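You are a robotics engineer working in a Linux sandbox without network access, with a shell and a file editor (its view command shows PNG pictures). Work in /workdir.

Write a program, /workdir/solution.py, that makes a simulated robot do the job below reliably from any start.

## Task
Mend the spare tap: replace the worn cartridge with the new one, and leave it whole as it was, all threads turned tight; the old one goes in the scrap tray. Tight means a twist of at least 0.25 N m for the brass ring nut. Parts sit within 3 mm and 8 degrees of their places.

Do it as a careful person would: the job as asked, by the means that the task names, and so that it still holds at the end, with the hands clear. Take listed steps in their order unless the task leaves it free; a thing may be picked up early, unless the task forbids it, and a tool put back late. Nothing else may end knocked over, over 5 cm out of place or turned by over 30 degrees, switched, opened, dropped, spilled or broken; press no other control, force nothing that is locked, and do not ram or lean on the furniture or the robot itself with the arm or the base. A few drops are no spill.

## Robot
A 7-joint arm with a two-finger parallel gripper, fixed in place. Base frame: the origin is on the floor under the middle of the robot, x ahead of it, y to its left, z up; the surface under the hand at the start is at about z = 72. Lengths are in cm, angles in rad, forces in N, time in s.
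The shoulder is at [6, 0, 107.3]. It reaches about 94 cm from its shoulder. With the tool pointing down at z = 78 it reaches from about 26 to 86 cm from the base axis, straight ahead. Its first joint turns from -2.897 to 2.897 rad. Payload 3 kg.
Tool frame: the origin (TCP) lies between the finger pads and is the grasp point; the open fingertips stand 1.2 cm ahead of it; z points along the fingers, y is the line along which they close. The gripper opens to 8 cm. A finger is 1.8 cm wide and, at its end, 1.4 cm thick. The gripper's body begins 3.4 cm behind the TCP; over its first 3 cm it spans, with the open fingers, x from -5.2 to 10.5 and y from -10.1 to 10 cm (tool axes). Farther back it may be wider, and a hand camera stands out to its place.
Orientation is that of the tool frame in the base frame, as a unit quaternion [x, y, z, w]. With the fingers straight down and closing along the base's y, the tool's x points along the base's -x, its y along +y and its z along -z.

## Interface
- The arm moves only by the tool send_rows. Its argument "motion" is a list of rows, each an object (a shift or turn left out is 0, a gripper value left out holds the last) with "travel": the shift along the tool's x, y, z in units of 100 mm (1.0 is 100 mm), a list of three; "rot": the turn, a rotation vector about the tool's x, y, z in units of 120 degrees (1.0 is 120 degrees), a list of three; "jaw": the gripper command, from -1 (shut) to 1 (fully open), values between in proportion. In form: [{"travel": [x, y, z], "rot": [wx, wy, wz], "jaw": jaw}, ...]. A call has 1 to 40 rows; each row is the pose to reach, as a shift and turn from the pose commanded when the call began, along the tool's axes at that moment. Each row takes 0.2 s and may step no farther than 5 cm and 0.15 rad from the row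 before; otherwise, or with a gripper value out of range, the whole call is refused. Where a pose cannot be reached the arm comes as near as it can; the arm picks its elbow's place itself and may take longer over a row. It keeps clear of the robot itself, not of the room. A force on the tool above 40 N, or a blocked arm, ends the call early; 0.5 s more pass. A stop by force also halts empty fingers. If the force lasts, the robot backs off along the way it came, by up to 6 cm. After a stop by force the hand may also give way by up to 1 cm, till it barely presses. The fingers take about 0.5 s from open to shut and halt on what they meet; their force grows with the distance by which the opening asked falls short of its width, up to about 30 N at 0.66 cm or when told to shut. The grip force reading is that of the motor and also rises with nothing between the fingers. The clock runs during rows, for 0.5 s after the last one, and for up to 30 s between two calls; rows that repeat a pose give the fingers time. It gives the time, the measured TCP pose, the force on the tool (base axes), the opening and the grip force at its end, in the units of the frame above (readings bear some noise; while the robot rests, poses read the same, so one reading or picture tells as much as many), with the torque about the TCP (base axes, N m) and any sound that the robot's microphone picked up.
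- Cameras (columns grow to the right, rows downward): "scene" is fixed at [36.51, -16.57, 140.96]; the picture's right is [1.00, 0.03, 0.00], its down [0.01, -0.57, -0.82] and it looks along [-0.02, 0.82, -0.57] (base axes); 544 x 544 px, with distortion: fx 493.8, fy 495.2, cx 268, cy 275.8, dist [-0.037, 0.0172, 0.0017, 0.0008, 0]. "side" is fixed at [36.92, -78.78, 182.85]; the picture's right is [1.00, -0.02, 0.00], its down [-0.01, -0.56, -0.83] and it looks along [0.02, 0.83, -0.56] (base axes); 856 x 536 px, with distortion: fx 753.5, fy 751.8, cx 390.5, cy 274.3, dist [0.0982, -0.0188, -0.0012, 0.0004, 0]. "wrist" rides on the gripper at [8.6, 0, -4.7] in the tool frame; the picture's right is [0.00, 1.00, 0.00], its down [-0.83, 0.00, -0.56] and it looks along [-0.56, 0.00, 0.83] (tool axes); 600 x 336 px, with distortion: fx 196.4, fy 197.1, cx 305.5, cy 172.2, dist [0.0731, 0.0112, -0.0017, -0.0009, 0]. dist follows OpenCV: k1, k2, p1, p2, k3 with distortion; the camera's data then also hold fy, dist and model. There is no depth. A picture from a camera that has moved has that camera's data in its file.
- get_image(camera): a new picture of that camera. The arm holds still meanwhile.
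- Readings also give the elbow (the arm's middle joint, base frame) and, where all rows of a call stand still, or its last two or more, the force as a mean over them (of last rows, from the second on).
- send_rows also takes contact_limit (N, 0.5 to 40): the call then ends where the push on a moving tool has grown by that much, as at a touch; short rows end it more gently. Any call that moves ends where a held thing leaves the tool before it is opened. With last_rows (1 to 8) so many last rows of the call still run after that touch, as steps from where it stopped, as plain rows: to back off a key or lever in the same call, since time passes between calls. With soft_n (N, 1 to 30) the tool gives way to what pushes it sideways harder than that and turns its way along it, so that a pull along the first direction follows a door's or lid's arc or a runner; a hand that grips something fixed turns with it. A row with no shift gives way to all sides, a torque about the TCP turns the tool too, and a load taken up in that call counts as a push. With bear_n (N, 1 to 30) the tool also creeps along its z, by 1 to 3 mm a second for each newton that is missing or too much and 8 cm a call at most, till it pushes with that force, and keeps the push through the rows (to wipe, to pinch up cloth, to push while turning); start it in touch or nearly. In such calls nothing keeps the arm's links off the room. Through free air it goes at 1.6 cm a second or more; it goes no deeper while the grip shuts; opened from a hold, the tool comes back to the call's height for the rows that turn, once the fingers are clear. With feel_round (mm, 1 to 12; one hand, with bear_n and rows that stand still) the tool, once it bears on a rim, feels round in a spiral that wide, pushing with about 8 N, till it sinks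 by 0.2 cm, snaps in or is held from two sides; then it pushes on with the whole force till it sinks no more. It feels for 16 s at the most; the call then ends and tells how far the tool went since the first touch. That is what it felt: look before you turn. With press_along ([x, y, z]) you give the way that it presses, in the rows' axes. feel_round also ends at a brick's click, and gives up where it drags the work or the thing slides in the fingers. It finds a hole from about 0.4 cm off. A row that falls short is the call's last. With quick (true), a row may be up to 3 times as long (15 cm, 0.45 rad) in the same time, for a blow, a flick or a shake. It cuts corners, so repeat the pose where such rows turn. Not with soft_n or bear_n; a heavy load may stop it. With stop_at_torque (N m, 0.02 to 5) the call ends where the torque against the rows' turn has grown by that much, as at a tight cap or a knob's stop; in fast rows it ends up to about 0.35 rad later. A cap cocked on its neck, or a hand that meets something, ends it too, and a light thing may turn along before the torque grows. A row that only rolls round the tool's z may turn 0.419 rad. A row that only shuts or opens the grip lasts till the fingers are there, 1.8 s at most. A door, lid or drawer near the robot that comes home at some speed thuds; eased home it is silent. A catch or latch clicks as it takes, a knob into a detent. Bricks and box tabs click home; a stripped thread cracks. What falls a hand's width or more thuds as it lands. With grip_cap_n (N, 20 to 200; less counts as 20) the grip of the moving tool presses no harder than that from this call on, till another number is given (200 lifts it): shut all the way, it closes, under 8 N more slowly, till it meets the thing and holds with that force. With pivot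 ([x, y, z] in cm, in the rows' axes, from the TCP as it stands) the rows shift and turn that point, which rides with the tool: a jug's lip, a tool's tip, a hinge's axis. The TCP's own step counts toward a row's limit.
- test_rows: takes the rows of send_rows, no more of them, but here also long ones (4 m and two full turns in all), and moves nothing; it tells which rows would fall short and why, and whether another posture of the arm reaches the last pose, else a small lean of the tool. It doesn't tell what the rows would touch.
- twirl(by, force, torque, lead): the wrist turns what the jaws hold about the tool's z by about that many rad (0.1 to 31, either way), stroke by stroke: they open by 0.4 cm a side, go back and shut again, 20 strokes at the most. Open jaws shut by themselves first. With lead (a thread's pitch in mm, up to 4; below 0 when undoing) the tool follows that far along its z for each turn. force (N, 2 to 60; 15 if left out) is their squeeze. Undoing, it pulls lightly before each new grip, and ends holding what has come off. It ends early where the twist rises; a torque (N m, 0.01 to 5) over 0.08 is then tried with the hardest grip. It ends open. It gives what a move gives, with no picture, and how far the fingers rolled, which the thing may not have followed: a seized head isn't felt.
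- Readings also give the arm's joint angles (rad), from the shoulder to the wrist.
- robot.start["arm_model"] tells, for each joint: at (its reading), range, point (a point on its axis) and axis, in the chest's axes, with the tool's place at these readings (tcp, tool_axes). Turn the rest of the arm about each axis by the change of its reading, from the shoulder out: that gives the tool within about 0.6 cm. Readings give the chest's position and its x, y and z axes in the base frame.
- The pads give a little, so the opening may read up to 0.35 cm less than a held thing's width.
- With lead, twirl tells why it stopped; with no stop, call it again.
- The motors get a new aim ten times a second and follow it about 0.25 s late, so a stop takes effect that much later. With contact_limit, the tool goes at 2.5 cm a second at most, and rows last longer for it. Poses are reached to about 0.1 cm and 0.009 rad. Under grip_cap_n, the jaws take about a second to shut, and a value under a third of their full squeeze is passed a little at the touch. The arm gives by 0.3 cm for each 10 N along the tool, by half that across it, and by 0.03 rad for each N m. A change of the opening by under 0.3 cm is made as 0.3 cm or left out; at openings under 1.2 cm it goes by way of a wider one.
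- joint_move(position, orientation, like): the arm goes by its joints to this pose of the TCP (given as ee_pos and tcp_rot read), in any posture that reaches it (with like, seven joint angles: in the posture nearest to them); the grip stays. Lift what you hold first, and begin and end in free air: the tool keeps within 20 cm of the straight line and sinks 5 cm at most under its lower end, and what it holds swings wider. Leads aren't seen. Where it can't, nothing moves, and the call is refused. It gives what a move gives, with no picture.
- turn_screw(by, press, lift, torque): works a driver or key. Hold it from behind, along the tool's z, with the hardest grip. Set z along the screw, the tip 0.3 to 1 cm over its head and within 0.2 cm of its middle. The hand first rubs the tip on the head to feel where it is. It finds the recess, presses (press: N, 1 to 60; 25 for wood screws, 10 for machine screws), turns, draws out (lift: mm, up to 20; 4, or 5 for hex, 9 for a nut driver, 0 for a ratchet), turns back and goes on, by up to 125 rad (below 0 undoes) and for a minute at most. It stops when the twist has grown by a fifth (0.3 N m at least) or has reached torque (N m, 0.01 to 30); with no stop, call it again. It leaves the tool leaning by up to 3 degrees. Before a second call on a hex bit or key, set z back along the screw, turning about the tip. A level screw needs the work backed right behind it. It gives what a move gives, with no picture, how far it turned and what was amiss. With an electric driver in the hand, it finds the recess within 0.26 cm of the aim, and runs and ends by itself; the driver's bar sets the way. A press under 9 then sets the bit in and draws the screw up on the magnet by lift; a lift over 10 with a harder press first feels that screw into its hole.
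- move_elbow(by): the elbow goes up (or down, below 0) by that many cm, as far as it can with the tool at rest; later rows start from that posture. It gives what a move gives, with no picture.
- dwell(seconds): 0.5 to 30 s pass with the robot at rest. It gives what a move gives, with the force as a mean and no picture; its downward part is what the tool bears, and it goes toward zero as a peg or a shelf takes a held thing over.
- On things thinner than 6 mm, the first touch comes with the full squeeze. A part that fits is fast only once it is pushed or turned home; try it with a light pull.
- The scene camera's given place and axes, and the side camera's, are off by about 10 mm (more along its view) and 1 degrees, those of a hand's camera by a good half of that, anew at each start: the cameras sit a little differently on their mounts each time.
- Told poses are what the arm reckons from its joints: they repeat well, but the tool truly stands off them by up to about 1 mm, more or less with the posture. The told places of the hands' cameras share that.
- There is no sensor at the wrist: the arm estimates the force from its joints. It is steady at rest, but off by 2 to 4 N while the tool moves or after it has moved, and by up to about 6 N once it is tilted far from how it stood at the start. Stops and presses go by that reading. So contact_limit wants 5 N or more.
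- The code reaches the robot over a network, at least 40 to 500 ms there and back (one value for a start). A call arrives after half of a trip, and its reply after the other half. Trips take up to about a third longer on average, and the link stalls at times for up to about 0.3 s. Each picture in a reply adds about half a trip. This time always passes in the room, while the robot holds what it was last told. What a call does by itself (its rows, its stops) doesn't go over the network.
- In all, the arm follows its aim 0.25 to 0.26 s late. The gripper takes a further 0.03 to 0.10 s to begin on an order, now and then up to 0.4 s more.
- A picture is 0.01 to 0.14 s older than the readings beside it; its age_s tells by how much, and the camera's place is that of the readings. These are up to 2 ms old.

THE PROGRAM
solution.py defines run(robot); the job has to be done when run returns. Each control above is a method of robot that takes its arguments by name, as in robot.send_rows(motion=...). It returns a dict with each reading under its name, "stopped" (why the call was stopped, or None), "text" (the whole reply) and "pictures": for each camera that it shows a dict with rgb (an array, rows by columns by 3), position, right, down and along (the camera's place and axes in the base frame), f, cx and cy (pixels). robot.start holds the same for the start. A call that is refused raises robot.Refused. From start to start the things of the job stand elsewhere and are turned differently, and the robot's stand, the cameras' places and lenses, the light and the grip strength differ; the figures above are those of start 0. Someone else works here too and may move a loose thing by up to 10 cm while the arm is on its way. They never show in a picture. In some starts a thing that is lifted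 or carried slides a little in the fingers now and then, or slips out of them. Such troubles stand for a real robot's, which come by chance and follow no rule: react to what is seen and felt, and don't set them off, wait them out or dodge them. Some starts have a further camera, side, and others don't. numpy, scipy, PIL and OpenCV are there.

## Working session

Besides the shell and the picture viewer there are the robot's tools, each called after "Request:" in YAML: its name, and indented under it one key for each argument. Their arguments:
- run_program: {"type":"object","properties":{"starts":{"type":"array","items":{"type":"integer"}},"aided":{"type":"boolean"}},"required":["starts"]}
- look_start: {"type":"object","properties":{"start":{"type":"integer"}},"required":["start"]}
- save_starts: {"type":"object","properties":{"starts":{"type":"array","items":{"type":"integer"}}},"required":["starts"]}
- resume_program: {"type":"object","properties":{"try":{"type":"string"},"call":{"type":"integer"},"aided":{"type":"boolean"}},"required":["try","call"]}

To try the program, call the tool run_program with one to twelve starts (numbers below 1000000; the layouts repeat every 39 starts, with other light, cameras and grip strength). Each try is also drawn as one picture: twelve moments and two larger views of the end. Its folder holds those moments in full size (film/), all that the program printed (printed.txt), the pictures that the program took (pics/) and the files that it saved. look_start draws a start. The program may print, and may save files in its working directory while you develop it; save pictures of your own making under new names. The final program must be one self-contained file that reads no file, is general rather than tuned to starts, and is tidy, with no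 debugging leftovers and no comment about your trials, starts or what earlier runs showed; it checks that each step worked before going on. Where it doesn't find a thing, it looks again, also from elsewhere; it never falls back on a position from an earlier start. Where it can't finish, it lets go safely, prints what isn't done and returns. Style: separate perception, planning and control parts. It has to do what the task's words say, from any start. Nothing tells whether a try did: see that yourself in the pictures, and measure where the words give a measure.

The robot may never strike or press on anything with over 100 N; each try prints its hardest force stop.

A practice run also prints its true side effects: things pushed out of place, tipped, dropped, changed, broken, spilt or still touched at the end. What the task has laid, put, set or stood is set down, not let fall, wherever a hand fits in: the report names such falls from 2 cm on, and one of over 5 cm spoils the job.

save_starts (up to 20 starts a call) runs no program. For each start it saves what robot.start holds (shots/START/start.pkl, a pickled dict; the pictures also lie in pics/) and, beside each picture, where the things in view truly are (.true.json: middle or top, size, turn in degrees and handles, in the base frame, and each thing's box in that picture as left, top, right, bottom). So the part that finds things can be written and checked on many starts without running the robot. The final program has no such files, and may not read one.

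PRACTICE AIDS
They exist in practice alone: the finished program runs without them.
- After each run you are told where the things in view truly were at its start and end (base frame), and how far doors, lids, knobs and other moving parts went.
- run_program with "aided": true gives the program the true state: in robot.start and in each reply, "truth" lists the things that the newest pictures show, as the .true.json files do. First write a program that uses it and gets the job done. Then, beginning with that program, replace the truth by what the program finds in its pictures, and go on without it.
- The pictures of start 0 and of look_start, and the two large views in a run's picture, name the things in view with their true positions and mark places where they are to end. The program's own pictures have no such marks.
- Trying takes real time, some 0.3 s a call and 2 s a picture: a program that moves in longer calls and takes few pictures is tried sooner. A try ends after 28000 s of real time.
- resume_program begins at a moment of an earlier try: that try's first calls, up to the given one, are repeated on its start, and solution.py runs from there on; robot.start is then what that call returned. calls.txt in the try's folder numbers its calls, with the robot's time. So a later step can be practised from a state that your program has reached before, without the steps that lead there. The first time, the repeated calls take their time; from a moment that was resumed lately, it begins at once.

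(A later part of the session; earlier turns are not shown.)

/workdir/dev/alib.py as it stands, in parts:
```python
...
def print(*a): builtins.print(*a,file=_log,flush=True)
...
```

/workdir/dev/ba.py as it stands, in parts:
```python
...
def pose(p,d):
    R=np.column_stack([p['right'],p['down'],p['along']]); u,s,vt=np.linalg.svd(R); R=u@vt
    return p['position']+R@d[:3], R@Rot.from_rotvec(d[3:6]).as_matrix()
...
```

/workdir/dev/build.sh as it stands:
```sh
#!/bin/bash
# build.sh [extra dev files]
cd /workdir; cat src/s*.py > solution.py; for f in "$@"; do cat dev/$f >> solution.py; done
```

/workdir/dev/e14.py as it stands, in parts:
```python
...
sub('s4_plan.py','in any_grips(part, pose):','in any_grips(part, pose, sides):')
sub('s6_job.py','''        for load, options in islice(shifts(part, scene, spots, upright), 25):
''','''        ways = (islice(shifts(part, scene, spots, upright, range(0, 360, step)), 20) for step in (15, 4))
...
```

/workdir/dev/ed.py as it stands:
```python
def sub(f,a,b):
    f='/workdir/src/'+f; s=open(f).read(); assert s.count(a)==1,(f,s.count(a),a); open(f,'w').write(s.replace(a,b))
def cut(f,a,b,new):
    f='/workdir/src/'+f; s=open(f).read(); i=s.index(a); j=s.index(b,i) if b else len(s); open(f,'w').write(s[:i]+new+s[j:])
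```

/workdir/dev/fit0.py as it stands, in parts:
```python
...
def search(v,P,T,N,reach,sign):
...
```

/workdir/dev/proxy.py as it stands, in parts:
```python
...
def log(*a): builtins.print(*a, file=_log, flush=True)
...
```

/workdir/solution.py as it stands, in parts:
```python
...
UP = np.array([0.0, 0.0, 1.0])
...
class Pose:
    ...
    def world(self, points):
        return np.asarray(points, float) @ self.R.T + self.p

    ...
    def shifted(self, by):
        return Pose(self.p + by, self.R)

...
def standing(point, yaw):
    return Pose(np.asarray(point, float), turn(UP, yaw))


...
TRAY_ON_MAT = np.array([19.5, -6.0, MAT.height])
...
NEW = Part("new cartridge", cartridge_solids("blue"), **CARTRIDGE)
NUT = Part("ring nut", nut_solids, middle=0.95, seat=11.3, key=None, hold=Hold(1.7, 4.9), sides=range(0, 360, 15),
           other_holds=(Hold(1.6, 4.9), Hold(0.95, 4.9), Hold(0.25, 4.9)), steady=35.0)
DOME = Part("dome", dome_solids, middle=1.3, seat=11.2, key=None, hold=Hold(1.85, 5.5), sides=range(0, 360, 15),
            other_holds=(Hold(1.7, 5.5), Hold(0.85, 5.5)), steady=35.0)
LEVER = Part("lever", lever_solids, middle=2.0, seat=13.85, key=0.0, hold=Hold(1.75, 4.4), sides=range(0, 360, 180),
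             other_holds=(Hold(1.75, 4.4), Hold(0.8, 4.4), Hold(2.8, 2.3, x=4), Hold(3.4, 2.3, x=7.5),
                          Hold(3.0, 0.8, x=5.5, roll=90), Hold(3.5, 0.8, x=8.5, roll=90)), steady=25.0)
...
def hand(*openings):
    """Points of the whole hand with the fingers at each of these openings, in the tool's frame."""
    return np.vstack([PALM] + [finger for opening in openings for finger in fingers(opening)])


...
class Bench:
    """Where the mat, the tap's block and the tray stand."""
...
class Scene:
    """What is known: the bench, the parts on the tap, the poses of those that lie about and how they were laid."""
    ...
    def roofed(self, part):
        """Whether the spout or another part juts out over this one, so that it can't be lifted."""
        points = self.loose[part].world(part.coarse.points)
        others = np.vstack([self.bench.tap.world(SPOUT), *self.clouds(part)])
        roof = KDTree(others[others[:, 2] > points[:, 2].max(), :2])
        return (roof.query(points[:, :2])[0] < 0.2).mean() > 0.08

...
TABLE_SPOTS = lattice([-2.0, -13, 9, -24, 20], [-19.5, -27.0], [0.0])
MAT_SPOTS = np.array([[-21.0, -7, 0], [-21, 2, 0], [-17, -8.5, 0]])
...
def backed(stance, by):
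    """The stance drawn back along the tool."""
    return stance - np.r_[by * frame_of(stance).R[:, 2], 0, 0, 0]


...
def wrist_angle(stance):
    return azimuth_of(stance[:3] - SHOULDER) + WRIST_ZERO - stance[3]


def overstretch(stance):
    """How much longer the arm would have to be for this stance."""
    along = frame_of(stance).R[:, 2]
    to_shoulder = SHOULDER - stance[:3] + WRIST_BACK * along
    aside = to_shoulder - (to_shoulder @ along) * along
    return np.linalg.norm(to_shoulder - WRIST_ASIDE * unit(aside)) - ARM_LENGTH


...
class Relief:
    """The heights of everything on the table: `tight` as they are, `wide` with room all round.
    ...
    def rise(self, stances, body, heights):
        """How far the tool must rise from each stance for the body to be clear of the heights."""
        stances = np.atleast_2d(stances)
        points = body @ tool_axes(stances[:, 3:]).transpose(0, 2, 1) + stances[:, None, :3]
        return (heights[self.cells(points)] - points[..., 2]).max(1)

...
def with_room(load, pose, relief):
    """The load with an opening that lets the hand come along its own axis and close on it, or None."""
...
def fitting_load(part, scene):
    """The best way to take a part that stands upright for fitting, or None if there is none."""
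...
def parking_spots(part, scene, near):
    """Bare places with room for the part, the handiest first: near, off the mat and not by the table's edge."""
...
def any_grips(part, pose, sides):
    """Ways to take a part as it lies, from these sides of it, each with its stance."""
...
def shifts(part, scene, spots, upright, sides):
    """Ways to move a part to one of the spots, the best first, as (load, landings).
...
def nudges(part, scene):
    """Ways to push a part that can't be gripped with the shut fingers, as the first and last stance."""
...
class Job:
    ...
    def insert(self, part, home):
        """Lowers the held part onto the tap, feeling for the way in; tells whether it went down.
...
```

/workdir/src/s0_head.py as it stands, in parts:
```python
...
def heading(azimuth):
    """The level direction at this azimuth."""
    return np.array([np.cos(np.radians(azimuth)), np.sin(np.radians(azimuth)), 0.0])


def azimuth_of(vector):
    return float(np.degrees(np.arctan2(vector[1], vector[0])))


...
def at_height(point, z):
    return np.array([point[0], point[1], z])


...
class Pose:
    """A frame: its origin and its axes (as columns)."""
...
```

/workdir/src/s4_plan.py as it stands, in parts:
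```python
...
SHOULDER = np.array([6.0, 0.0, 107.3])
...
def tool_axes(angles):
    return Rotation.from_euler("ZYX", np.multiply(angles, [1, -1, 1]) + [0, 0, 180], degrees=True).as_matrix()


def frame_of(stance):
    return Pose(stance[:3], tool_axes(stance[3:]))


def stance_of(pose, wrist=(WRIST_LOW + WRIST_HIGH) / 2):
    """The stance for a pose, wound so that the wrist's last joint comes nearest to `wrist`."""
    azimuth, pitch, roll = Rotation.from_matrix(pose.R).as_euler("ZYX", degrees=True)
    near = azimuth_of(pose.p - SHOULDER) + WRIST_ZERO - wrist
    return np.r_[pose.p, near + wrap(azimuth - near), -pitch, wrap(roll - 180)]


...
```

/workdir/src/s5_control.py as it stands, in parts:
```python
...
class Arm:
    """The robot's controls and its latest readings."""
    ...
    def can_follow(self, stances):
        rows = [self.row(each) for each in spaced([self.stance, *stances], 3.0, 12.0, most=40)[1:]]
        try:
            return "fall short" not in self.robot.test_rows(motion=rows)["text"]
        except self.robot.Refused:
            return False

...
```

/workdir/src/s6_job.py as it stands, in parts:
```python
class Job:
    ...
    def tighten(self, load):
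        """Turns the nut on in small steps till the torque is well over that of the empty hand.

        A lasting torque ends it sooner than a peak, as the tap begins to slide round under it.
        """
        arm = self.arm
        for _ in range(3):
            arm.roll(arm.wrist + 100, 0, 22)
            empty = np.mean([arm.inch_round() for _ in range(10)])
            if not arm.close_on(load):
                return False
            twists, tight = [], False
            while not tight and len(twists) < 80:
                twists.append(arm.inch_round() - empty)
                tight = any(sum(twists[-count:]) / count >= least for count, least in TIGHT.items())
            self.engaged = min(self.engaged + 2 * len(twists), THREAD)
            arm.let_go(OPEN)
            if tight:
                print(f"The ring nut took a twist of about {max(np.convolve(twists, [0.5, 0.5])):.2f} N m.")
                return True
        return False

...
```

```bash
cd /workdir; cat > dev/tq4.py <<'E'
import glob,re,sys,numpy as np
for f in sys.argv[1:]:
    tare=[];steps=[];w=[];closed=False
    for l in open(f+'/log.txt'):
        if 'close_on<tighten' in l: closed=True
        if 'inch_round' in l:
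            v=float(re.search(r'Tz (-?[\d.]+)',l).group(1)); (steps if closed else tare).append(v)
            if closed: w.append(re.search(r' w ([\d.]+)',l).group(1)[2:])
    s=np.array(steps); z=np.mean(tare); free=s[:-14]-z
    print(f[-3:],'tare %.2f sd %.2f'%(z,np.std(tare)),'n',len(s),'free %.2f max6 %.2f max2 %.2f'%(np.median(free),np.convolve(free,np.ones(6)/6,'valid').max(),np.convolve(free,[.5,.5],'valid').max()),' '.join('%.2f:%s'%(a,b) for a,b in zip(s[-9:]-z,w[-9:])).replace('0.','.'))
E
python dev/tq4.py runs/074_start*
```

```text
195 tare -0.16 sd 0.04 n 45 free -0.09 max6 -0.01 max2 0.04 .18:83 .05:83 -.01:83 .44:83 .51:83 .30:83 .40:83 .40:83 .38:83
196 tare -0.00 sd 0.05 n 54 free -0.01 max6 0.08 max2 0.10 .15:81 .10:81 .05:81 .00:81 .26:81 .17:81 .27:81 .70:81 .72:83
197 tare -0.01 sd 0.05 n 49 free 0.05 max6 0.12 max2 0.15 .50:82 .36:81 .27:80 .18:78 .08:76 .06:72 .21:69 .51:69 .66:69
198 tare -0.06 sd 0.08 n 54 free 0.01 max6 0.05 max2 0.08 -.02:70 .04:70 .12:70 .09:70 .23:70 .21:70 -.07:70 .49:67 .62:67
199 tare 0.08 sd 0.06 n 54 free -0.02 max6 0.04 max2 0.09 .16:78 .01:75 .07:72 .04:70 .30:70 .42:70 .33:70 .67:70 .66:70
200 tare 0.06 sd 0.06 n 56 free -0.02 max6 0.04 max2 0.08 .03:70 .23:70 .11:70 .13:70 .17:70 .43:70 .45:70 .54:70 .52:70
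201 tare 0.19 sd 0.09 n 47 free 0.04 max6 0.12 max2 0.18 .06:78 .23:78 .11:78 .17:78 .39:78 .33:78 .36:78 .51:78 .56:81
202 tare -0.08 sd 0.08 n 38 free 0.03 max6 0.07 max2 0.10 .03:81 .08:81 .23:81 .23:81 .16:81 .42:81 .43:81 .48:81 .52:83
203 tare -0.15 sd 0.08 n 40 free 0.02 max6 0.18 max2 0.25 .12:82 .16:82 .24:82 .27:82 .38:82 .50:82 .38:82 .36:79 .27:75
204 tare -0.01 sd 0.04 n 43 free 0.03 max6 0.13 max2 0.19 .37:81 .25:81 .24:78 .14:76 -.00:73 .14:71 .50:68 .53:68 .82:68
205 tare 0.06 sd 0.06 n 53 free 0.04 max6 0.13 max2 0.18 .19:81 .32:77 .16:77 .11:74 .07:70 .16:70 .41:70 .58:70 .79:70
206 tare 0.09 sd 0.07 n 57 free -0.08 max6 0.01 max2 0.04 .06:69 .02:69 .14:69 .15:69 .23:69 .27:69 .51:69 .49:69 .63:69
```

```bash
cd /workdir/dev && python - <<'E'
from ed import *
sub('s6_job.py', '''        A lasting torque ends it sooner than a peak, as the tap begins to slide round under it.
''', '''        A torque that lasts need not be as high as a peak, for the whole tap may slide round under it.
''')
E
cd /workdir; dev/build.sh; python dev/unused.py; awk 'length>120{print FILENAME": "FNR": "length}' solution.py; cp solution.py solution_final_075.py; rm -rf src_bak_075; cp -r src src_bak_075
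```

```text
def run
1715 lines
```

Request:
run_program:
  starts: [207,208,209,210,211,212,213,214,215,216,217,218]

```text
start 207: the program ran to its end; ended at 599 s after 272 calls; force stops 0; side effects: none; picture: runs/075_start207/film.png
truly, at the start (base frame, cm): new cartridge middle [26.0, 72.7, 76.5], turned -3.0 degrees; chrome dome middle [40.7, 60.5, 85.5], turned -45.0 degrees; chrome lever middle [43.5, 57.6, 89.0], turned -45.0 degrees; scrap tray top [51.6, 41.0, 73.4], turned -45.0 degrees; scrap tray middle [51.6, 41.0, 74.1], turned -45.0 degrees
truly, at the end (base frame, cm): new cartridge middle [40.7, 60.5, 85.7], turned -43.0 degrees; chrome dome middle [40.7, 60.6, 85.5], turned 164.0 degrees; chrome lever middle [43.7, 57.7, 89.0], turned -44.0 degrees; worn cartridge middle [51.7, 41.1, 76.9], turned 0.0 degrees; scrap tray top [51.7, 41.1, 73.4], turned -45.0 degrees; spare tap middle [44.4, 56.8, 79.3], turned -45.0 degrees; green work board middle [42.1, 59.1, 72.5], turned -45.0 degrees; scrap tray middle [51.7, 41.1, 74.1], turned -45.0 degrees
The lever slipped out of the fingers.
Done: take off the lever
The dome slipped out of the fingers.
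Done: take off the dome
Done: take off the ring nut
Done: put the worn cartridge in the scrap tray
The new cartridge slipped out of the fingers.
Done: fit the new cartridge
The ring nut slipped out of the fingers.
The ring nut took a twist of about 0.47 N m.
Done: fit the ring nut
Done: fit the dome
Done: fit the lever

start 208: the program ran to its end; ended at 464 s after 221 calls; force stops 0; side effects: none; picture: runs/075_start208/film.png
truly, at the start (base frame, cm): new cartridge middle [38.1, 67.2, 76.5], turned 118.0 degrees; chrome dome middle [51.3, 56.9, 85.5], turned -45.0 degrees; chrome lever middle [54.1, 54.0, 89.0], turned -45.0 degrees; scrap tray top [62.2, 37.5, 73.4], turned -45.0 degrees; scrap tray middle [62.2, 37.5, 74.1], turned -45.0 degrees; spare tap middle [55.0, 53.2, 79.3], turned -45.0 degrees
truly, at the end (base frame, cm): new cartridge middle [51.1, 56.9, 85.7], turned -44.0 degrees; chrome dome middle [51.2, 56.9, 85.5], turned -44.0 degrees; chrome lever middle [54.1, 54.1, 89.0], turned -45.0 degrees; worn cartridge middle [62.1, 37.3, 76.9], turned 0.0 degrees; scrap tray top [62.2, 37.5, 73.4], turned -45.0 degrees; spare tap middle [54.9, 53.2, 79.3], turned -45.0 degrees; green work board middle [52.7, 55.5, 72.5], turned -45.0 degrees; scrap tray middle [62.2, 37.5, 74.1], turned -45.0 degrees
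Done: take off the lever
Done: take off the dome
Done: take off the ring nut
Done: put the worn cartridge in the scrap tray
Done: fit the new cartridge
The ring nut took a twist of about 0.59 N m.
Done: fit the ring nut
Done: fit the dome
Done: fit the lever

start 209: the program ran to its end; ended at 601 s after 253 calls; force stops 0; side effects: none; picture: runs/075_start209/film.png
truly, at the start (base frame, cm): new cartridge middle [25.8, 78.6, 76.5], turned -149.0 degrees; chrome dome middle [40.7, 67.5, 85.5], turned -45.0 degrees; chrome lever middle [43.5, 64.7, 89.0], turned -45.0 degrees; scrap tray top [51.6, 48.1, 73.4], turned -45.0 degrees
truly, at the end (base frame, cm): new cartridge middle [40.6, 67.6, 85.7], turned -45.0 degrees; chrome dome middle [40.7, 67.6, 85.5], turned -46.0 degrees; chrome lever middle [43.5, 64.6, 89.0], turned -47.0 degrees; worn cartridge middle [51.8, 48.2, 76.9], turned 0.0 degrees; scrap tray top [51.6, 48.1, 73.4], turned -45.0 degrees; spare tap middle [44.4, 63.8, 79.3], turned -46.0 degrees; green work board middle [42.1, 66.1, 72.5], turned -45.0 degrees; scrap tray middle [51.6, 48.1, 74.1], turned -45.0 degrees
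Done: take off the lever
Done: take off the dome
Done: take off the ring nut
Done: put the worn cartridge in the scrap tray
Done: fit the new cartridge
The ring nut took a twist of about 0.60 N m.
Done: fit the ring nut
Done: fit the dome
Done: fit the lever

start 210: the program ran to its end; ended at 526 s after 239 calls; force stops 0; side effects: none; picture: runs/075_start210/film.png
truly, at the start (base frame, cm): new cartridge middle [34.3, 68.1, 76.5], turned -5.0 degrees; chrome dome middle [47.7, 60.5, 85.5], turned -45.0 degrees; chrome lever middle [50.6, 57.6, 89.0], turned -45.0 degrees; scrap tray top [58.7, 41.0, 73.4], turned -45.0 degrees
truly, at the end (base frame, cm): new cartridge middle [47.5, 60.5, 85.7], turned -45.0 degrees; chrome dome middle [47.5, 60.5, 85.5], turned -54.0 degrees; chrome lever middle [50.4, 57.6, 89.0], turned -45.0 degrees; worn cartridge middle [58.6, 41.2, 76.9], turned 0.0 degrees; scrap tray top [58.7, 41.0, 73.4], turned -45.0 degrees; spare tap middle [51.2, 56.8, 79.3], turned -45.0 degrees; green work board middle [49.1, 59.1, 72.5], turned -45.0 degrees; scrap tray middle [58.7, 41.0, 74.1], turned -45.0 degrees
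Done: take off the lever
Done: take off the dome
Done: take off the ring nut
Done: put the worn cartridge in the scrap tray
The new cartridge slipped out of the fingers.
Done: fit the new cartridge
The ring nut took a twist of about 0.55 N m.
Done: fit the ring nut
Done: fit the dome
Done: fit the lever

start 211: the program ran to its end; ended at 428 s after 218 calls; force stops 0; side effects: none; picture: runs/075_start211/film.png
truly, at the start (base frame, cm): new cartridge middle [30.8, 71.7, 76.5], turned -5.0 degrees; chrome dome middle [44.2, 64.0, 85.5], turned -45.0 degrees; chrome lever middle [47.1, 61.1, 89.0], turned -45.0 degrees; scrap tray top [55.2, 44.5, 73.4], turned -45.0 degrees
truly, at the end (base frame, cm): new cartridge middle [44.2, 64.0, 85.7], turned -45.0 degrees; chrome dome middle [44.2, 64.1, 85.5], turned -46.0 degrees; chrome lever middle [47.0, 61.1, 89.0], turned -46.0 degrees; worn cartridge middle [55.2, 44.6, 76.9], turned 0.0 degrees; scrap tray top [55.2, 44.6, 73.4], turned -45.0 degrees; spare tap middle [47.9, 60.3, 79.3], turned -46.0 degrees; green work board middle [45.6, 62.6, 72.5], turned -45.0 degrees; scrap tray middle [55.2, 44.6, 74.1], turned -45.0 degrees
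Done: take off the lever
Done: take off the dome
Done: take off the ring nut
Done: put the worn cartridge in the scrap tray
Done: fit the new cartridge
The ring nut took a twist of about 0.67 N m.
Done: fit the ring nut
Done: fit the dome
Done: fit the lever

start 212: the program ran to its end; ended at 497 s after 213 calls; force stops 0; side effects: none; picture: runs/075_start212/film.png
truly, at the start (base frame, cm): new cartridge middle [44.9, 64.6, 76.5], turned -5.0 degrees; chrome dome middle [58.3, 56.9, 85.5], turned -45.0 degrees; chrome lever middle [61.2, 54.0, 89.0], turned -45.0 degrees; scrap tray top [69.3, 37.5, 73.4], turned -45.0 degrees
truly, at the end (base frame, cm): new cartridge middle [58.1, 56.9, 85.7], turned -45.0 degrees; chrome dome middle [58.2, 56.9, 85.5], turned -45.0 degrees; chrome lever middle [61.1, 54.0, 89.0], turned -45.0 degrees; worn cartridge middle [69.2, 37.5, 76.9], turned 0.0 degrees; scrap tray top [69.3, 37.5, 73.4], turned -45.0 degrees; spare tap middle [61.9, 53.2, 79.3], turned -45.0 degrees; green work board middle [59.7, 55.5, 72.5], turned -45.0 degrees; scrap tray middle [69.3, 37.5, 74.1], turned -45.0 degrees
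Done: take off the lever
Done: take off the dome
Done: take off the ring nut
Done: put the worn cartridge in the scrap tray
Done: fit the new cartridge
The ring nut took a twist of about 0.49 N m.
Done: fit the ring nut
Done: fit the dome
Done: fit the lever

start 213: the program ran to its end; ended at 556 s after 270 calls; force stops 0; side effects: none; picture: runs/075_start213/film.png
truly, at the start (base frame, cm): new cartridge middle [41.4, 68.1, 76.5], turned -5.0 degrees; chrome dome middle [54.8, 60.5, 85.5], turned -45.0 degrees; chrome lever middle [57.7, 57.6, 89.0], turned -45.0 degrees; scrap tray top [65.8, 41.0, 73.4], turned -45.0 degrees
truly, at the end (base frame, cm): new cartridge middle [54.7, 60.4, 85.7], turned -45.0 degrees; chrome dome middle [54.7, 60.5, 85.5], turned -41.0 degrees; chrome lever middle [57.5, 57.6, 89.0], turned -46.0 degrees; worn cartridge middle [65.7, 40.9, 76.9], turned -5.0 degrees; scrap tray top [65.8, 41.0, 73.4], turned -45.0 degrees; spare tap middle [58.4, 56.8, 79.3], turned -46.0 degrees; green work board middle [56.2, 59.0, 72.5], turned -45.0 degrees; scrap tray middle [65.8, 41.0, 74.1], turned -45.0 degrees
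Done: take off the lever
The dome slipped out of the fingers.
Done: take off the dome
Done: take off the ring nut
The worn cartridge slipped out of the fingers.
Done: put the worn cartridge in the scrap tray
Done: fit the new cartridge
The ring nut is not seen where it was.
The ring nut took a twist of about 0.68 N m.
Done: fit the ring nut
Done: fit the dome
Done: fit the lever

start 214: the program ran to its end; ended at 548 s after 284 calls; force stops 0; side effects: none; picture: runs/075_start214/film.png
truly, at the start (base frame, cm): new cartridge middle [35.4, 79.0, 76.5], turned 30.0 degrees; chrome dome middle [47.7, 67.5, 85.5], turned -45.0 degrees; chrome lever middle [50.6, 64.7, 89.0], turned -45.0 degrees; scrap tray top [58.7, 48.1, 73.4], turned -45.0 degrees
truly, at the end (base frame, cm): new cartridge middle [47.6, 67.6, 85.7], turned -46.0 degrees; chrome dome middle [47.6, 67.6, 85.5], turned -45.0 degrees; chrome lever middle [50.5, 64.7, 89.0], turned -46.0 degrees; worn cartridge middle [58.6, 47.9, 76.9], turned 0.0 degrees; scrap tray top [58.7, 48.1, 73.4], turned -45.0 degrees; spare tap middle [51.3, 63.9, 79.3], turned -45.0 degrees; green work board middle [49.2, 66.1, 72.5], turned -45.0 degrees; scrap tray middle [58.7, 48.1, 74.1], turned -45.0 degrees
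Done: take off the lever
Done: take off the dome
Done: take off the ring nut
Done: put the worn cartridge in the scrap tray
The new cartridge is not seen where it was.
Done: fit the new cartridge
The ring nut took a twist of about 0.65 N m.
Done: fit the ring nut
Done: fit the dome
Done: fit the lever

start 215: the program ran to its end; ended at 519 s after 260 calls; force stops 0; side effects: none; picture: runs/075_start215/film.png
truly, at the start (base frame, cm): new cartridge middle [30.6, 66.4, 76.5], turned -140.0 degrees; chrome dome middle [44.2, 56.9, 85.5], turned -45.0 degrees; chrome lever middle [47.1, 54.0, 89.0], turned -45.0 degrees; scrap tray top [55.2, 37.5, 73.4], turned -45.0 degrees; scrap tray middle [55.2, 37.5, 74.1], turned -45.0 degrees
truly, at the end (base frame, cm): new cartridge middle [44.2, 56.9, 85.7], turned -44.0 degrees; chrome dome middle [44.2, 57.0, 85.5], turned -45.0 degrees; chrome lever middle [47.1, 54.1, 89.0], turned -44.0 degrees; worn cartridge middle [55.5, 37.5, 76.9], turned 0.0 degrees; scrap tray top [55.2, 37.5, 73.4], turned -45.0 degrees; spare tap middle [47.9, 53.3, 79.3], turned -45.0 degrees; green work board middle [45.6, 55.5, 72.5], turned -45.0 degrees; scrap tray middle [55.2, 37.5, 74.1], turned -45.0 degrees
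Done: take off the lever
Done: take off the dome
Done: take off the ring nut
Done: put the worn cartridge in the scrap tray
The new cartridge is not seen where it was.
Done: fit the new cartridge
The ring nut took a twist of about 0.57 N m.
Done: fit the ring nut
Done: fit the dome
Done: fit the lever

start 216: the program ran to its end; ended at 598 s after 273 calls; force stops 0; side effects: none; picture: runs/075_start216/film.png
truly, at the start (base frame, cm): new cartridge middle [28.9, 68.5, 76.5], turned -67.0 degrees; chrome dome middle [40.7, 60.5, 85.5], turned -45.0 degrees; chrome lever middle [43.5, 57.6, 89.0], turned -45.0 degrees; scrap tray top [51.6, 41.0, 73.4], turned -45.0 degrees; scrap tray middle [51.6, 41.0, 74.1], turned -45.0 degrees; spare tap middle [44.4, 56.7, 79.3], turned -45.0 degrees
truly, at the end (base frame, cm): new cartridge middle [40.7, 60.4, 85.7], turned -44.0 degrees; chrome dome middle [40.7, 60.5, 85.5], turned -45.0 degrees; chrome lever middle [43.5, 57.6, 89.0], turned -45.0 degrees; worn cartridge middle [51.8, 41.1, 76.9], turned 1.0 degrees; scrap tray top [51.6, 41.0, 73.4], turned -45.0 degrees; spare tap middle [44.4, 56.7, 79.3], turned -45.0 degrees; green work board middle [42.1, 59.1, 72.5], turned -45.0 degrees; scrap tray middle [51.6, 41.0, 74.1], turned -45.0 degrees
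Done: take off the lever
Done: take off the dome
Done: take off the ring nut
Done: put the worn cartridge in the scrap tray
The new cartridge slipped out of the fingers.
The new cartridge slipped out of the fingers.
Done: fit the new cartridge
The ring nut took a twist of about 0.50 N m.
Done: fit the ring nut
Done: fit the dome
Done: fit the lever

start 217: the program ran to its end; ended at 464 s after 219 calls; force stops 0; side effects: none; picture: runs/075_start217/film.png
truly, at the start (base frame, cm): new cartridge middle [39.4, 63.6, 76.5], turned 145.0 degrees; chrome dome middle [51.3, 56.9, 85.5], turned -45.0 degrees; chrome lever middle [54.1, 54.0, 89.0], turned -45.0 degrees; scrap tray top [62.2, 37.5, 73.4], turned -45.0 degrees
truly, at the end (base frame, cm): new cartridge middle [51.2, 56.9, 85.7], turned -45.0 degrees; chrome dome middle [51.2, 56.9, 85.5], turned -45.0 degrees; chrome lever middle [54.1, 54.1, 89.0], turned -45.0 degrees; worn cartridge middle [62.2, 37.7, 76.9], turned 0.0 degrees; scrap tray top [62.2, 37.5, 73.4], turned -45.0 degrees; spare tap middle [54.9, 53.2, 79.3], turned -45.0 degrees; green work board middle [52.7, 55.5, 72.5], turned -45.0 degrees; scrap tray middle [62.2, 37.5, 74.1], turned -45.0 degrees
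Done: take off the lever
Done: take off the dome
Done: take off the ring nut
Done: put the worn cartridge in the scrap tray
Done: fit the new cartridge
The ring nut took a twist of about 0.59 N m.
Done: fit the ring nut
Done: fit the dome
Done: fit the lever

start 218: the program ran to its end; ended at 558 s after 266 calls; force stops 1, the hardest at 40 N; side effects: none; picture: runs/075_start218/film.png
truly, at the start (base frame, cm): new cartridge middle [33.0, 76.2, 76.5], turned -20.0 degrees; chrome dome middle [47.7, 67.5, 85.5], turned -45.0 degrees; chrome lever middle [50.6, 64.7, 89.0], turned -45.0 degrees; scrap tray top [58.7, 48.1, 73.4], turned -45.0 degrees
truly, at the end (base frame, cm): new cartridge middle [47.6, 67.5, 85.7], turned -46.0 degrees; chrome dome middle [47.7, 67.6, 85.5], turned -38.0 degrees; chrome lever middle [50.5, 64.7, 89.0], turned -46.0 degrees; worn cartridge middle [58.7, 48.2, 76.9], turned 0.0 degrees; scrap tray top [58.7, 48.1, 73.4], turned -45.0 degrees; spare tap middle [51.3, 63.8, 79.3], turned -45.0 degrees; green work board middle [49.1, 66.1, 72.5], turned -45.0 degrees; scrap tray middle [58.7, 48.1, 74.1], turned -45.0 degrees
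Done: take off the lever
Done: take off the dome
Done: take off the ring nut
Done: put the worn cartridge in the scrap tray
The new cartridge slipped out of the fingers.
Done: fit the new cartridge
The ring nut took a twist of about 0.60 N m.
Done: fit the ring nut
Done: fit the dome
Done: fit the lever
```

Request:
run_program:
  starts: [219,220,221,222,223,224,225,226,227,228,229,230]

```text
start 219: the program ran to its end; ended at 461 s after 221 calls; force stops 0; side effects: none; picture: runs/076_start219/film.png
truly, at the start (base frame, cm): new cartridge middle [45.2, 60.1, 76.5], turned -9.0 degrees; chrome dome middle [54.8, 53.4, 85.5], turned -45.0 degrees; chrome lever middle [57.7, 50.5, 89.0], turned -45.0 degrees; scrap tray top [65.8, 33.9, 73.4], turned -45.0 degrees
truly, at the end (base frame, cm): new cartridge middle [54.7, 53.3, 85.7], turned -45.0 degrees; chrome dome middle [54.7, 53.4, 85.5], turned -45.0 degrees; chrome lever middle [57.6, 50.5, 89.0], turned -45.0 degrees; worn cartridge middle [65.7, 33.8, 76.9], turned 0.0 degrees; scrap tray top [65.8, 33.9, 73.4], turned -45.0 degrees; spare tap middle [58.4, 49.7, 79.3], turned -45.0 degrees; green work board middle [56.2, 52.0, 72.5], turned -45.0 degrees; scrap tray middle [65.8, 33.9, 74.1], turned -45.0 degrees
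Done: take off the lever
Done: take off the dome
Done: take off the ring nut
Done: put the worn cartridge in the scrap tray
Done: fit the new cartridge
The ring nut is not seen where it was.
The ring nut took a twist of about 0.55 N m.
Done: fit the ring nut
Done: fit the dome
Done: fit the lever

start 220: the program ran to its end; ended at 507 s after 253 calls; force stops 0; side effects: none; picture: runs/076_start220/film.png
truly, at the start (base frame, cm): new cartridge middle [33.6, 77.7, 76.5], turned -101.0 degrees; chrome dome middle [47.7, 67.5, 85.5], turned -45.0 degrees; chrome lever middle [50.6, 64.7, 89.0], turned -45.0 degrees; scrap tray top [58.7, 48.1, 73.4], turned -45.0 degrees
truly, at the end (base frame, cm): new cartridge middle [47.6, 67.6, 85.7], turned -46.0 degrees; chrome dome middle [47.7, 67.6, 85.5], turned -46.0 degrees; chrome lever middle [50.5, 64.7, 89.0], turned -46.0 degrees; worn cartridge middle [58.7, 47.8, 76.9], turned 0.0 degrees; scrap tray top [58.7, 48.1, 73.4], turned -45.0 degrees; spare tap middle [51.3, 63.8, 79.3], turned -46.0 degrees; green work board middle [49.2, 66.1, 72.5], turned -45.0 degrees; scrap tray middle [58.7, 48.1, 74.1], turned -45.0 degrees
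Done: take off the lever
Done: take off the dome
The ring nut slipped out of the fingers.
Done: take off the ring nut
Done: put the worn cartridge in the scrap tray
Done: fit the new cartridge
The ring nut took a twist of about 0.62 N m.
Done: fit the ring nut
Done: fit the dome
Done: fit the lever

start 221: the program ran to its end; ended at 620 s after 275 calls; force stops 0; side effects: none; picture: runs/076_start221/film.png
truly, at the start (base frame, cm): new cartridge middle [35.4, 78.5, 76.5], turned -152.0 degrees; chrome dome middle [47.7, 67.5, 85.5], turned -45.0 degrees; chrome lever middle [50.6, 64.7, 89.0], turned -45.0 degrees; scrap tray top [58.7, 48.1, 73.4], turned -45.0 degrees
truly, at the end (base frame, cm): new cartridge middle [47.5, 67.5, 85.7], turned -45.0 degrees; chrome dome middle [47.6, 67.6, 85.5], turned 179.0 degrees; chrome lever middle [50.5, 64.7, 89.0], turned -45.0 degrees; worn cartridge middle [58.6, 48.0, 76.9], turned 0.0 degrees; scrap tray top [58.7, 48.1, 73.4], turned -45.0 degrees; spare tap middle [51.3, 63.9, 79.3], turned -45.0 degrees; green work board middle [49.2, 66.1, 72.5], turned -45.0 degrees; scrap tray middle [58.7, 48.1, 74.1], turned -45.0 degrees
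Done: take off the lever
Done: take off the dome
Done: take off the ring nut
Done: put the worn cartridge in the scrap tray
Done: fit the new cartridge
The ring nut took a twist of about 0.56 N m.
Done: fit the ring nut
The dome is not seen where it was.
Done: fit the dome
Done: fit the lever

start 222: the program ran to its end; ended at 521 s after 228 calls; force stops 0; side effects: none; picture: runs/076_start222/film.png
truly, at the start (base frame, cm): new cartridge middle [43.4, 66.8, 76.5], turned -49.0 degrees; chrome dome middle [54.8, 60.5, 85.5], turned -45.0 degrees; chrome lever middle [57.7, 57.6, 89.0], turned -45.0 degrees; scrap tray top [65.8, 41.0, 73.4], turned -45.0 degrees
truly, at the end (base frame, cm): new cartridge middle [54.7, 60.5, 85.7], turned -46.0 degrees; chrome dome middle [54.7, 60.5, 85.5], turned -46.0 degrees; chrome lever middle [57.6, 57.7, 89.0], turned -45.0 degrees; worn cartridge middle [65.8, 41.0, 76.9], turned 0.0 degrees; scrap tray top [65.7, 41.0, 73.4], turned -45.0 degrees; spare tap middle [58.4, 56.8, 79.3], turned -45.0 degrees; green work board middle [56.2, 59.1, 72.5], turned -45.0 degrees; scrap tray middle [65.7, 41.0, 74.1], turned -45.0 degrees
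Done: take off the lever
Done: take off the dome
Done: take off the ring nut
Done: put the worn cartridge in the scrap tray
Done: fit the new cartridge
The ring nut took a twist of about 0.52 N m.
Done: fit the ring nut
Done: fit the dome
Done: fit the lever

start 223: the program ran to its end; ended at 525 s after 218 calls; force stops 0; side effects: none; picture: runs/076_start223/film.png
truly, at the start (base frame, cm): new cartridge middle [41.5, 69.2, 76.5], turned -92.0 degrees; chrome dome middle [51.3, 64.0, 85.5], turned -45.0 degrees; chrome lever middle [54.1, 61.1, 89.0], turned -45.0 degrees; scrap tray top [62.2, 44.5, 73.4], turned -45.0 degrees
truly, at the end (base frame, cm): new cartridge middle [51.0, 64.0, 85.7], turned -44.0 degrees; chrome dome middle [51.0, 64.0, 85.5], turned -44.0 degrees; chrome lever middle [54.0, 61.2, 89.0], turned -44.0 degrees; worn cartridge middle [62.4, 44.6, 76.9], turned 0.0 degrees; scrap tray top [62.2, 44.6, 73.4], turned -45.0 degrees; spare tap middle [54.8, 60.4, 79.3], turned -44.0 degrees; green work board middle [52.7, 62.6, 72.5], turned -45.0 degrees; scrap tray middle [62.2, 44.6, 74.1], turned -45.0 degrees
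Done: take off the lever
Done: take off the dome
Done: take off the ring nut
Done: put the worn cartridge in the scrap tray
Done: fit the new cartridge
The ring nut took a twist of about 0.84 N m.
Done: fit the ring nut
Done: fit the dome
Done: fit the lever

start 224: the program ran to its end; ended at 460 s after 208 calls; force stops 0; side effects: none; picture: runs/076_start224/film.png
truly, at the start (base frame, cm): new cartridge middle [34.1, 63.0, 76.5], turned 29.0 degrees; chrome dome middle [47.7, 53.4, 85.5], turned -45.0 degrees; chrome lever middle [50.6, 50.5, 89.0], turned -45.0 degrees; scrap tray top [58.7, 33.9, 73.4], turned -45.0 degrees
truly, at the end (base frame, cm): new cartridge middle [47.8, 53.4, 85.7], turned -46.0 degrees; chrome dome middle [47.9, 53.5, 85.5], turned -35.0 degrees; chrome lever middle [50.7, 50.5, 89.0], turned -46.0 degrees; worn cartridge middle [58.7, 34.0, 76.9], turned 0.0 degrees; scrap tray top [58.7, 33.9, 73.4], turned -45.0 degrees; spare tap middle [51.5, 49.7, 79.3], turned -46.0 degrees; green work board middle [49.2, 52.0, 72.5], turned -45.0 degrees; scrap tray middle [58.7, 33.9, 74.1], turned -45.0 degrees
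Done: take off the lever
Done: take off the dome
Done: take off the ring nut
Done: put the worn cartridge in the scrap tray
Done: fit the new cartridge
The ring nut took a twist of about 0.51 N m.
Done: fit the ring nut
Done: fit the dome
Done: fit the lever

start 225: the program ran to its end; ended at 529 s after 245 calls; force stops 0; side effects: none; picture: runs/076_start225/film.png
truly, at the start (base frame, cm): new cartridge middle [44.2, 70.2, 76.5], turned -171.0 degrees; chrome dome middle [54.8, 60.5, 85.5], turned -45.0 degrees; chrome lever middle [57.7, 57.6, 89.0], turned -45.0 degrees; scrap tray top [65.8, 41.0, 73.4], turned -45.0 degrees
truly, at the end (base frame, cm): new cartridge middle [54.6, 60.4, 85.7], turned -44.0 degrees; chrome dome middle [54.7, 60.5, 85.5], turned -45.0 degrees; chrome lever middle [57.6, 57.6, 89.0], turned -45.0 degrees; worn cartridge middle [65.9, 41.0, 76.9], turned 0.0 degrees; scrap tray top [65.8, 41.0, 73.4], turned -45.0 degrees; spare tap middle [58.4, 56.8, 79.3], turned -45.0 degrees; green work board middle [56.2, 59.0, 72.5], turned -45.0 degrees; scrap tray middle [65.8, 41.0, 74.1], turned -45.0 degrees
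Done: take off the lever
Done: take off the dome
Done: take off the ring nut
Done: put the worn cartridge in the scrap tray
Done: fit the new cartridge
The ring nut took a twist of about 0.61 N m.
Done: fit the ring nut
Done: fit the dome
Done: fit the lever

start 226: the program ran to its end; ended at 467 s after 229 calls; force stops 0; side effects: none; picture: runs/076_start226/film.png
truly, at the start (base frame, cm): new cartridge middle [30.3, 71.9, 76.5], turned -178.0 degrees; chrome dome middle [40.7, 67.5, 85.5], turned -45.0 degrees; chrome lever middle [43.5, 64.7, 89.0], turned -45.0 degrees; scrap tray top [51.6, 48.1, 73.4], turned -45.0 degrees
truly, at the end (base frame, cm): new cartridge middle [40.6, 67.6, 85.7], turned -45.0 degrees; chrome dome middle [40.6, 67.6, 85.5], turned -45.0 degrees; chrome lever middle [43.5, 64.7, 89.0], turned -45.0 degrees; worn cartridge middle [51.7, 48.0, 76.9], turned 0.0 degrees; scrap tray top [51.6, 48.1, 73.4], turned -45.0 degrees; spare tap middle [44.3, 63.9, 79.3], turned -45.0 degrees; green work board middle [42.1, 66.1, 72.5], turned -45.0 degrees; scrap tray middle [51.6, 48.1, 74.1], turned -45.0 degrees
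Done: take off the lever
Done: take off the dome
Done: take off the ring nut
Done: put the worn cartridge in the scrap tray
Done: fit the new cartridge
The ring nut took a twist of about 0.62 N m.
Done: fit the ring nut
Done: fit the dome
Done: fit the lever

start 227: the program ran to its end; ended at 478 s after 211 calls; force stops 0; side effects: none; picture: runs/076_start227/film.png
truly, at the start (base frame, cm): new cartridge middle [32.9, 57.8, 76.5], turned -123.0 degrees; chrome dome middle [47.7, 46.3, 85.5], turned -45.0 degrees; chrome lever middle [50.6, 43.4, 89.0], turned -45.0 degrees; scrap tray top [58.7, 26.9, 73.4], turned -45.0 degrees
truly, at the end (base frame, cm): new cartridge middle [47.5, 46.2, 85.7], turned -45.0 degrees; chrome dome middle [47.6, 46.3, 85.5], turned -45.0 degrees; chrome lever middle [50.5, 43.4, 89.0], turned -46.0 degrees; worn cartridge middle [58.8, 26.9, 76.9], turned 0.0 degrees; scrap tray top [58.7, 26.9, 73.4], turned -45.0 degrees; spare tap middle [51.3, 42.6, 79.3], turned -45.0 degrees; green work board middle [49.2, 44.9, 72.5], turned -45.0 degrees; scrap tray middle [58.7, 26.9, 74.1], turned -45.0 degrees
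Done: take off the lever
Done: take off the dome
Done: take off the ring nut
Done: put the worn cartridge in the scrap tray
Done: fit the new cartridge
The ring nut took a twist of about 0.56 N m.
Done: fit the ring nut
Done: fit the dome
Done: fit the lever

start 228: the program ran to its end; ended at 564 s after 241 calls; force stops 0; side effects: none; picture: runs/076_start228/film.png
truly, at the start (base frame, cm): new cartridge middle [41.6, 71.6, 76.5], turned -148.0 degrees; chrome dome middle [51.3, 64.0, 85.5], turned -45.0 degrees; chrome lever middle [54.1, 61.1, 89.0], turned -45.0 degrees; scrap tray top [62.2, 44.5, 73.4], turned -45.0 degrees; scrap tray middle [62.2, 44.5, 74.1], turned -45.0 degrees
truly, at the end (base frame, cm): new cartridge middle [51.3, 64.1, 85.7], turned -46.0 degrees; chrome dome middle [51.3, 64.1, 85.5], turned -46.0 degrees; chrome lever middle [54.1, 61.2, 89.0], turned -46.0 degrees; worn cartridge middle [62.2, 44.7, 76.9], turned 0.0 degrees; scrap tray top [62.2, 44.6, 73.4], turned -45.0 degrees; spare tap middle [54.9, 60.3, 79.3], turned -46.0 degrees; green work board middle [52.7, 62.6, 72.5], turned -45.0 degrees; scrap tray middle [62.2, 44.6, 74.1], turned -45.0 degrees
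Done: take off the lever
Done: take off the dome
Done: take off the ring nut
Done: put the worn cartridge in the scrap tray
Done: fit the new cartridge
The ring nut took a twist of about 0.61 N m.
Done: fit the ring nut
Done: fit the dome
Done: fit the lever

start 229: the program ran to its end; ended at 417 s after 209 calls; force stops 0; side effects: none; picture: runs/076_start229/film.png
truly, at the start (base frame, cm): new cartridge middle [45.9, 68.0, 76.5], turned 14.0 degrees; chrome dome middle [54.8, 60.5, 85.5], turned -45.0 degrees; chrome lever middle [57.7, 57.6, 89.0], turned -45.0 degrees; scrap tray top [65.8, 41.0, 73.4], turned -45.0 degrees
truly, at the end (base frame, cm): new cartridge middle [54.9, 60.5, 85.7], turned -46.0 degrees; chrome dome middle [54.9, 60.5, 85.5], turned -46.0 degrees; chrome lever middle [57.7, 57.6, 89.0], turned -47.0 degrees; worn cartridge middle [65.8, 41.2, 76.9], turned 0.0 degrees; scrap tray top [65.8, 41.0, 73.4], turned -45.0 degrees; spare tap middle [58.6, 56.8, 79.3], turned -46.0 degrees; green work board middle [56.2, 59.0, 72.5], turned -45.0 degrees; scrap tray middle [65.8, 41.0, 74.1], turned -45.0 degrees
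Done: take off the lever
Done: take off the dome
Done: take off the ring nut
Done: put the worn cartridge in the scrap tray
Done: fit the new cartridge
The ring nut took a twist of about 0.45 N m.
Done: fit the ring nut
Done: fit the dome
Done: fit the lever

start 230: the program ran to its end; ended at 986 s after 385 calls; force stops 0; side effects: none; picture: runs/076_start230/film.png
truly, at the start (base frame, cm): new cartridge middle [38.7, 75.6, 76.5], turned -115.0 degrees; chrome dome middle [47.7, 67.5, 85.5], turned -45.0 degrees; chrome lever middle [50.6, 64.7, 89.0], turned -45.0 degrees; scrap tray top [58.7, 48.1, 73.4], turned -45.0 degrees
truly, at the end (base frame, cm): new cartridge middle [42.4, 83.2, 76.5], turned -118.0 degrees; brass ring nut middle [18.4, 69.3, 73.0], turned -80.0 degrees; chrome dome middle [26.2, 61.6, 73.3], turned -45.0 degrees; chrome lever middle [36.9, 50.9, 74.2], turned -45.0 degrees; worn cartridge middle [58.8, 48.1, 76.9], turned 0.0 degrees; scrap tray top [58.7, 48.1, 73.4], turned -45.0 degrees; spare tap middle [51.4, 63.9, 79.3], turned -45.0 degrees; green work board middle [49.2, 66.1, 72.5], turned -45.0 degrees; scrap tray middle [58.7, 48.1, 74.1], turned -45.0 degrees
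Done: take off the lever
Done: take off the dome
Done: take off the ring nut
Done: put the worn cartridge in the scrap tray
The new cartridge is not seen where it was.
Stopped: the new cartridge would not go where it should. Not done: fit the new cartridge; fit the ring nut; fit the dome; fit the lever
```

View /workdir/runs/076_start230/film.png

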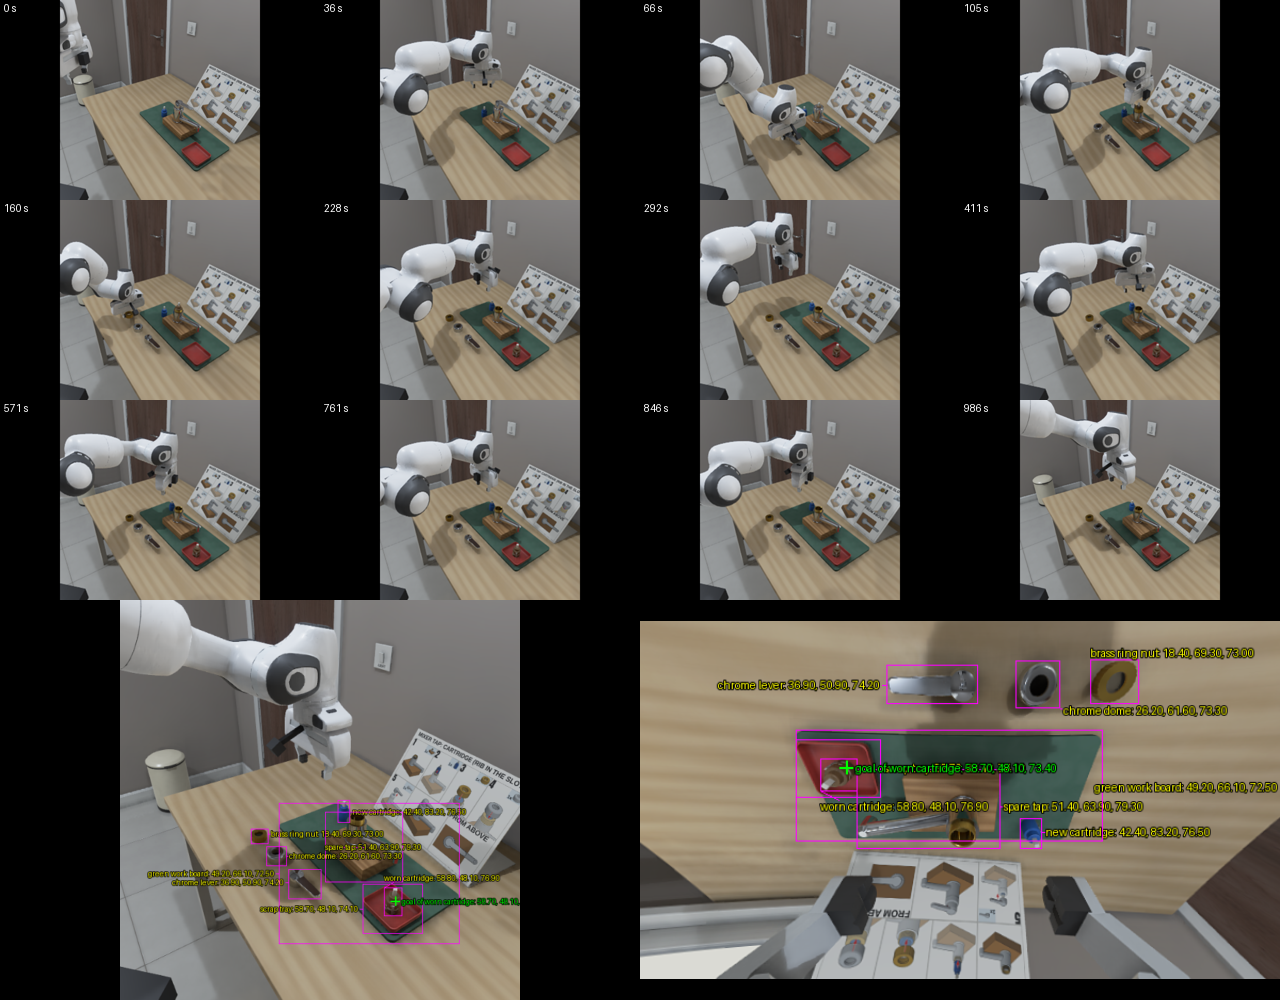

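```bash
cd /workdir; awk '{printf "%s:%s ", $1,substr($4,1,1)}' runs/076_start230/calls.txt | cut -d' ' -f85-200
```

```text
85:t 86:s 87:s 88:s 89:g 90:s 91:s 92:s 93:g 94:s 95:g 96:s 97:g 98:s 99:g 100:s 101:g 102:s 103:g 104:s 105:g 106:s 107:g 108:s 109:g 110:s 111:s 112:g 113:s 114:g 115:s 116:g 117:s 118:g 119:s 120:g 121:s 122:g 123:s 124:s 125:g 126:s 127:g 128:s 129:g 130:s 131:g 132:s 133:g 134:s 135:g 136:s 137:s 138:g 139:s 140:g 141:s 142:g 143:s 144:g 145:s 146:g 147:s 148:g 149:s 150:s 151:g 152:s 153:g 154:s 155:g 156:s 157:g 158:s 159:g 160:s 161:g 162:s 163:s 164:g 165:s 166:g 167:s 168:g 169:s 170:g 171:s 172:g 173:s 174:g 175:s 176:s 177:g 178:s 179:g 180:s 181:g 182:s 183:g 184:s 185:g 186:s 187:g 188:s 189:s 190:g 191:s 192:g 193:s 194:g 195:s 196:g 197:s 198:g 199:s 200:g
```

```bash
cd /workdir; cat > dev/far.py <<'E'
import sys,time; sys.path.insert(0,'/workdir')
from solution import *
np.set_printoptions(precision=1,suppress=True,linewidth=160)
def scene_for(matxy,uv,yaw):
    mat=standing([*matxy,72],-45); sc=Scene(Bench(mat,mat.shifted(UP),mat@standing(TRAY_ON_MAT,0)))
    sc.stack=[]; sc.bare=list(mat.world(TABLE_SPOTS))+list(mat.world(MAT_SPOTS)); sc.rib_seen=True
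    for p,u in ((LEVER,-2),(DOME,-13),(NUT,-24)): sc.loose[p]=standing(mat.world([u,-19.5,0]),-45)
    sc.loose[NEW]=standing(mat.world([*uv,1]),yaw); return sc
if __name__=='__main__':
    sc=scene_for((49.2,66.1),(-16.9,7.3),152); pose=sc.loose[NEW]
    print(pose.p, 'fit', fitting_load(NEW,sc), 'roofed', sc.roofed(NEW))
    relief=Relief(sc,NEW)
    for step in (15,4):
        g=list(any_grips(NEW,pose,range(0,360,step))); r=[(l,s) for l,s in g if with_room(l,pose,relief)]
        print(step,len(g),len(r), len(list(islice(shifts(NEW,sc,parking_spots(NEW,sc,pose.p),True,range(0,360,step)),5))))
        for l,s in g[::max(1,len(g)//12)]: print(s, l.width, 'over %.1f'%overstretch(s), 'wrist %.0f'%wrist_angle(s), 'rise %.1f'%relief.rise(s,hand(l.width+1.4,l.width),relief.tight)[0])
    print(len(list(nudges(NEW,sc))))
    for pitch in (0,15,30,45,60,75): 
        for z in (75.4,78.2,79.6):
            s=np.r_[42.4,83.2,z,66.4,pitch,0]; print(pitch,z,'%.1f %.1f'%(overstretch(s),overstretch(backed(s,7))),'wrist %.0f'%wrist_angle(s),'rise %.1f'%relief.rise(s,hand(5),relief.tight)[0],end=' | ')
        print()
E
OMP_NUM_THREADS=1 python dev/far.py
```

```text
[42.4 83.2 73. ] fit None roofed False
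15 0 0 0
4 0 0 0
0
0 75.4 11.1 10.5 wrist 184 rise 4.3 | 0 78.2 10.8 10.4 wrist 184 rise 1.5 | 0 79.6 10.7 10.4 wrist 184 rise 0.1 | 
15 75.4 6.5 3.8 wrist 184 rise -0.4 | 15 78.2 6.1 3.6 wrist 184 rise -3.2 | 15 79.6 5.9 3.5 wrist 184 rise -4.6 | 
30 75.4 3.3 -1.4 wrist 184 rise 0.8 | 30 78.2 2.7 -1.8 wrist 184 rise -2.0 | 30 79.6 2.4 -2.0 wrist 184 rise -3.4 | 
45 75.4 1.9 -4.3 wrist 184 rise 2.6 | 45 78.2 1.1 -5.0 wrist 184 rise -0.2 | 45 79.6 0.7 -5.3 wrist 184 rise -1.6 | 
60 75.4 2.5 -4.4 wrist 184 rise 8.5 | 60 78.2 1.5 -5.4 wrist 184 rise 5.7 | 60 79.6 1.0 -5.9 wrist 184 rise 4.3 | 
75 75.4 3.4 -3.6 wrist 184 rise 11.0 | 75 78.2 2.8 -4.2 wrist 184 rise 8.2 | 75 79.6 2.5 -4.5 wrist 184 rise 6.8 | 
```

```bash
cd /workdir; cat > dev/reach.py <<'E'


def run(robot):
    arm = Arm(robot); print(arm.stance, arm.wrist)
    b = azimuth_of(np.array([42.4, 83.2, 0]) - SHOULDER)
    for az_off, sign in ((0, 1), (180, -1)):
        for pitch in (37.5, 45, 52.5, 60):
            best = None
            for r in np.arange(88, 92.1, 0.25):
                p = at_height(SHOULDER + r * heading(b), 79.6)
                s = stance_of(Pose(p, tool_axes([b + az_off, sign * pitch, 0])))
                if not arm.can_follow([np.r_[backed(s, 12)[:4], 0, 0], backed(s, 7), s]): break
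                best = (r, round(overstretch(s), 2), round(wrist_angle(s)), frame_of(s).R[:, 2].round(2))
            print(az_off, sign * pitch, best)
E
dev/build.sh reach.py
```

```text
(no output)
```

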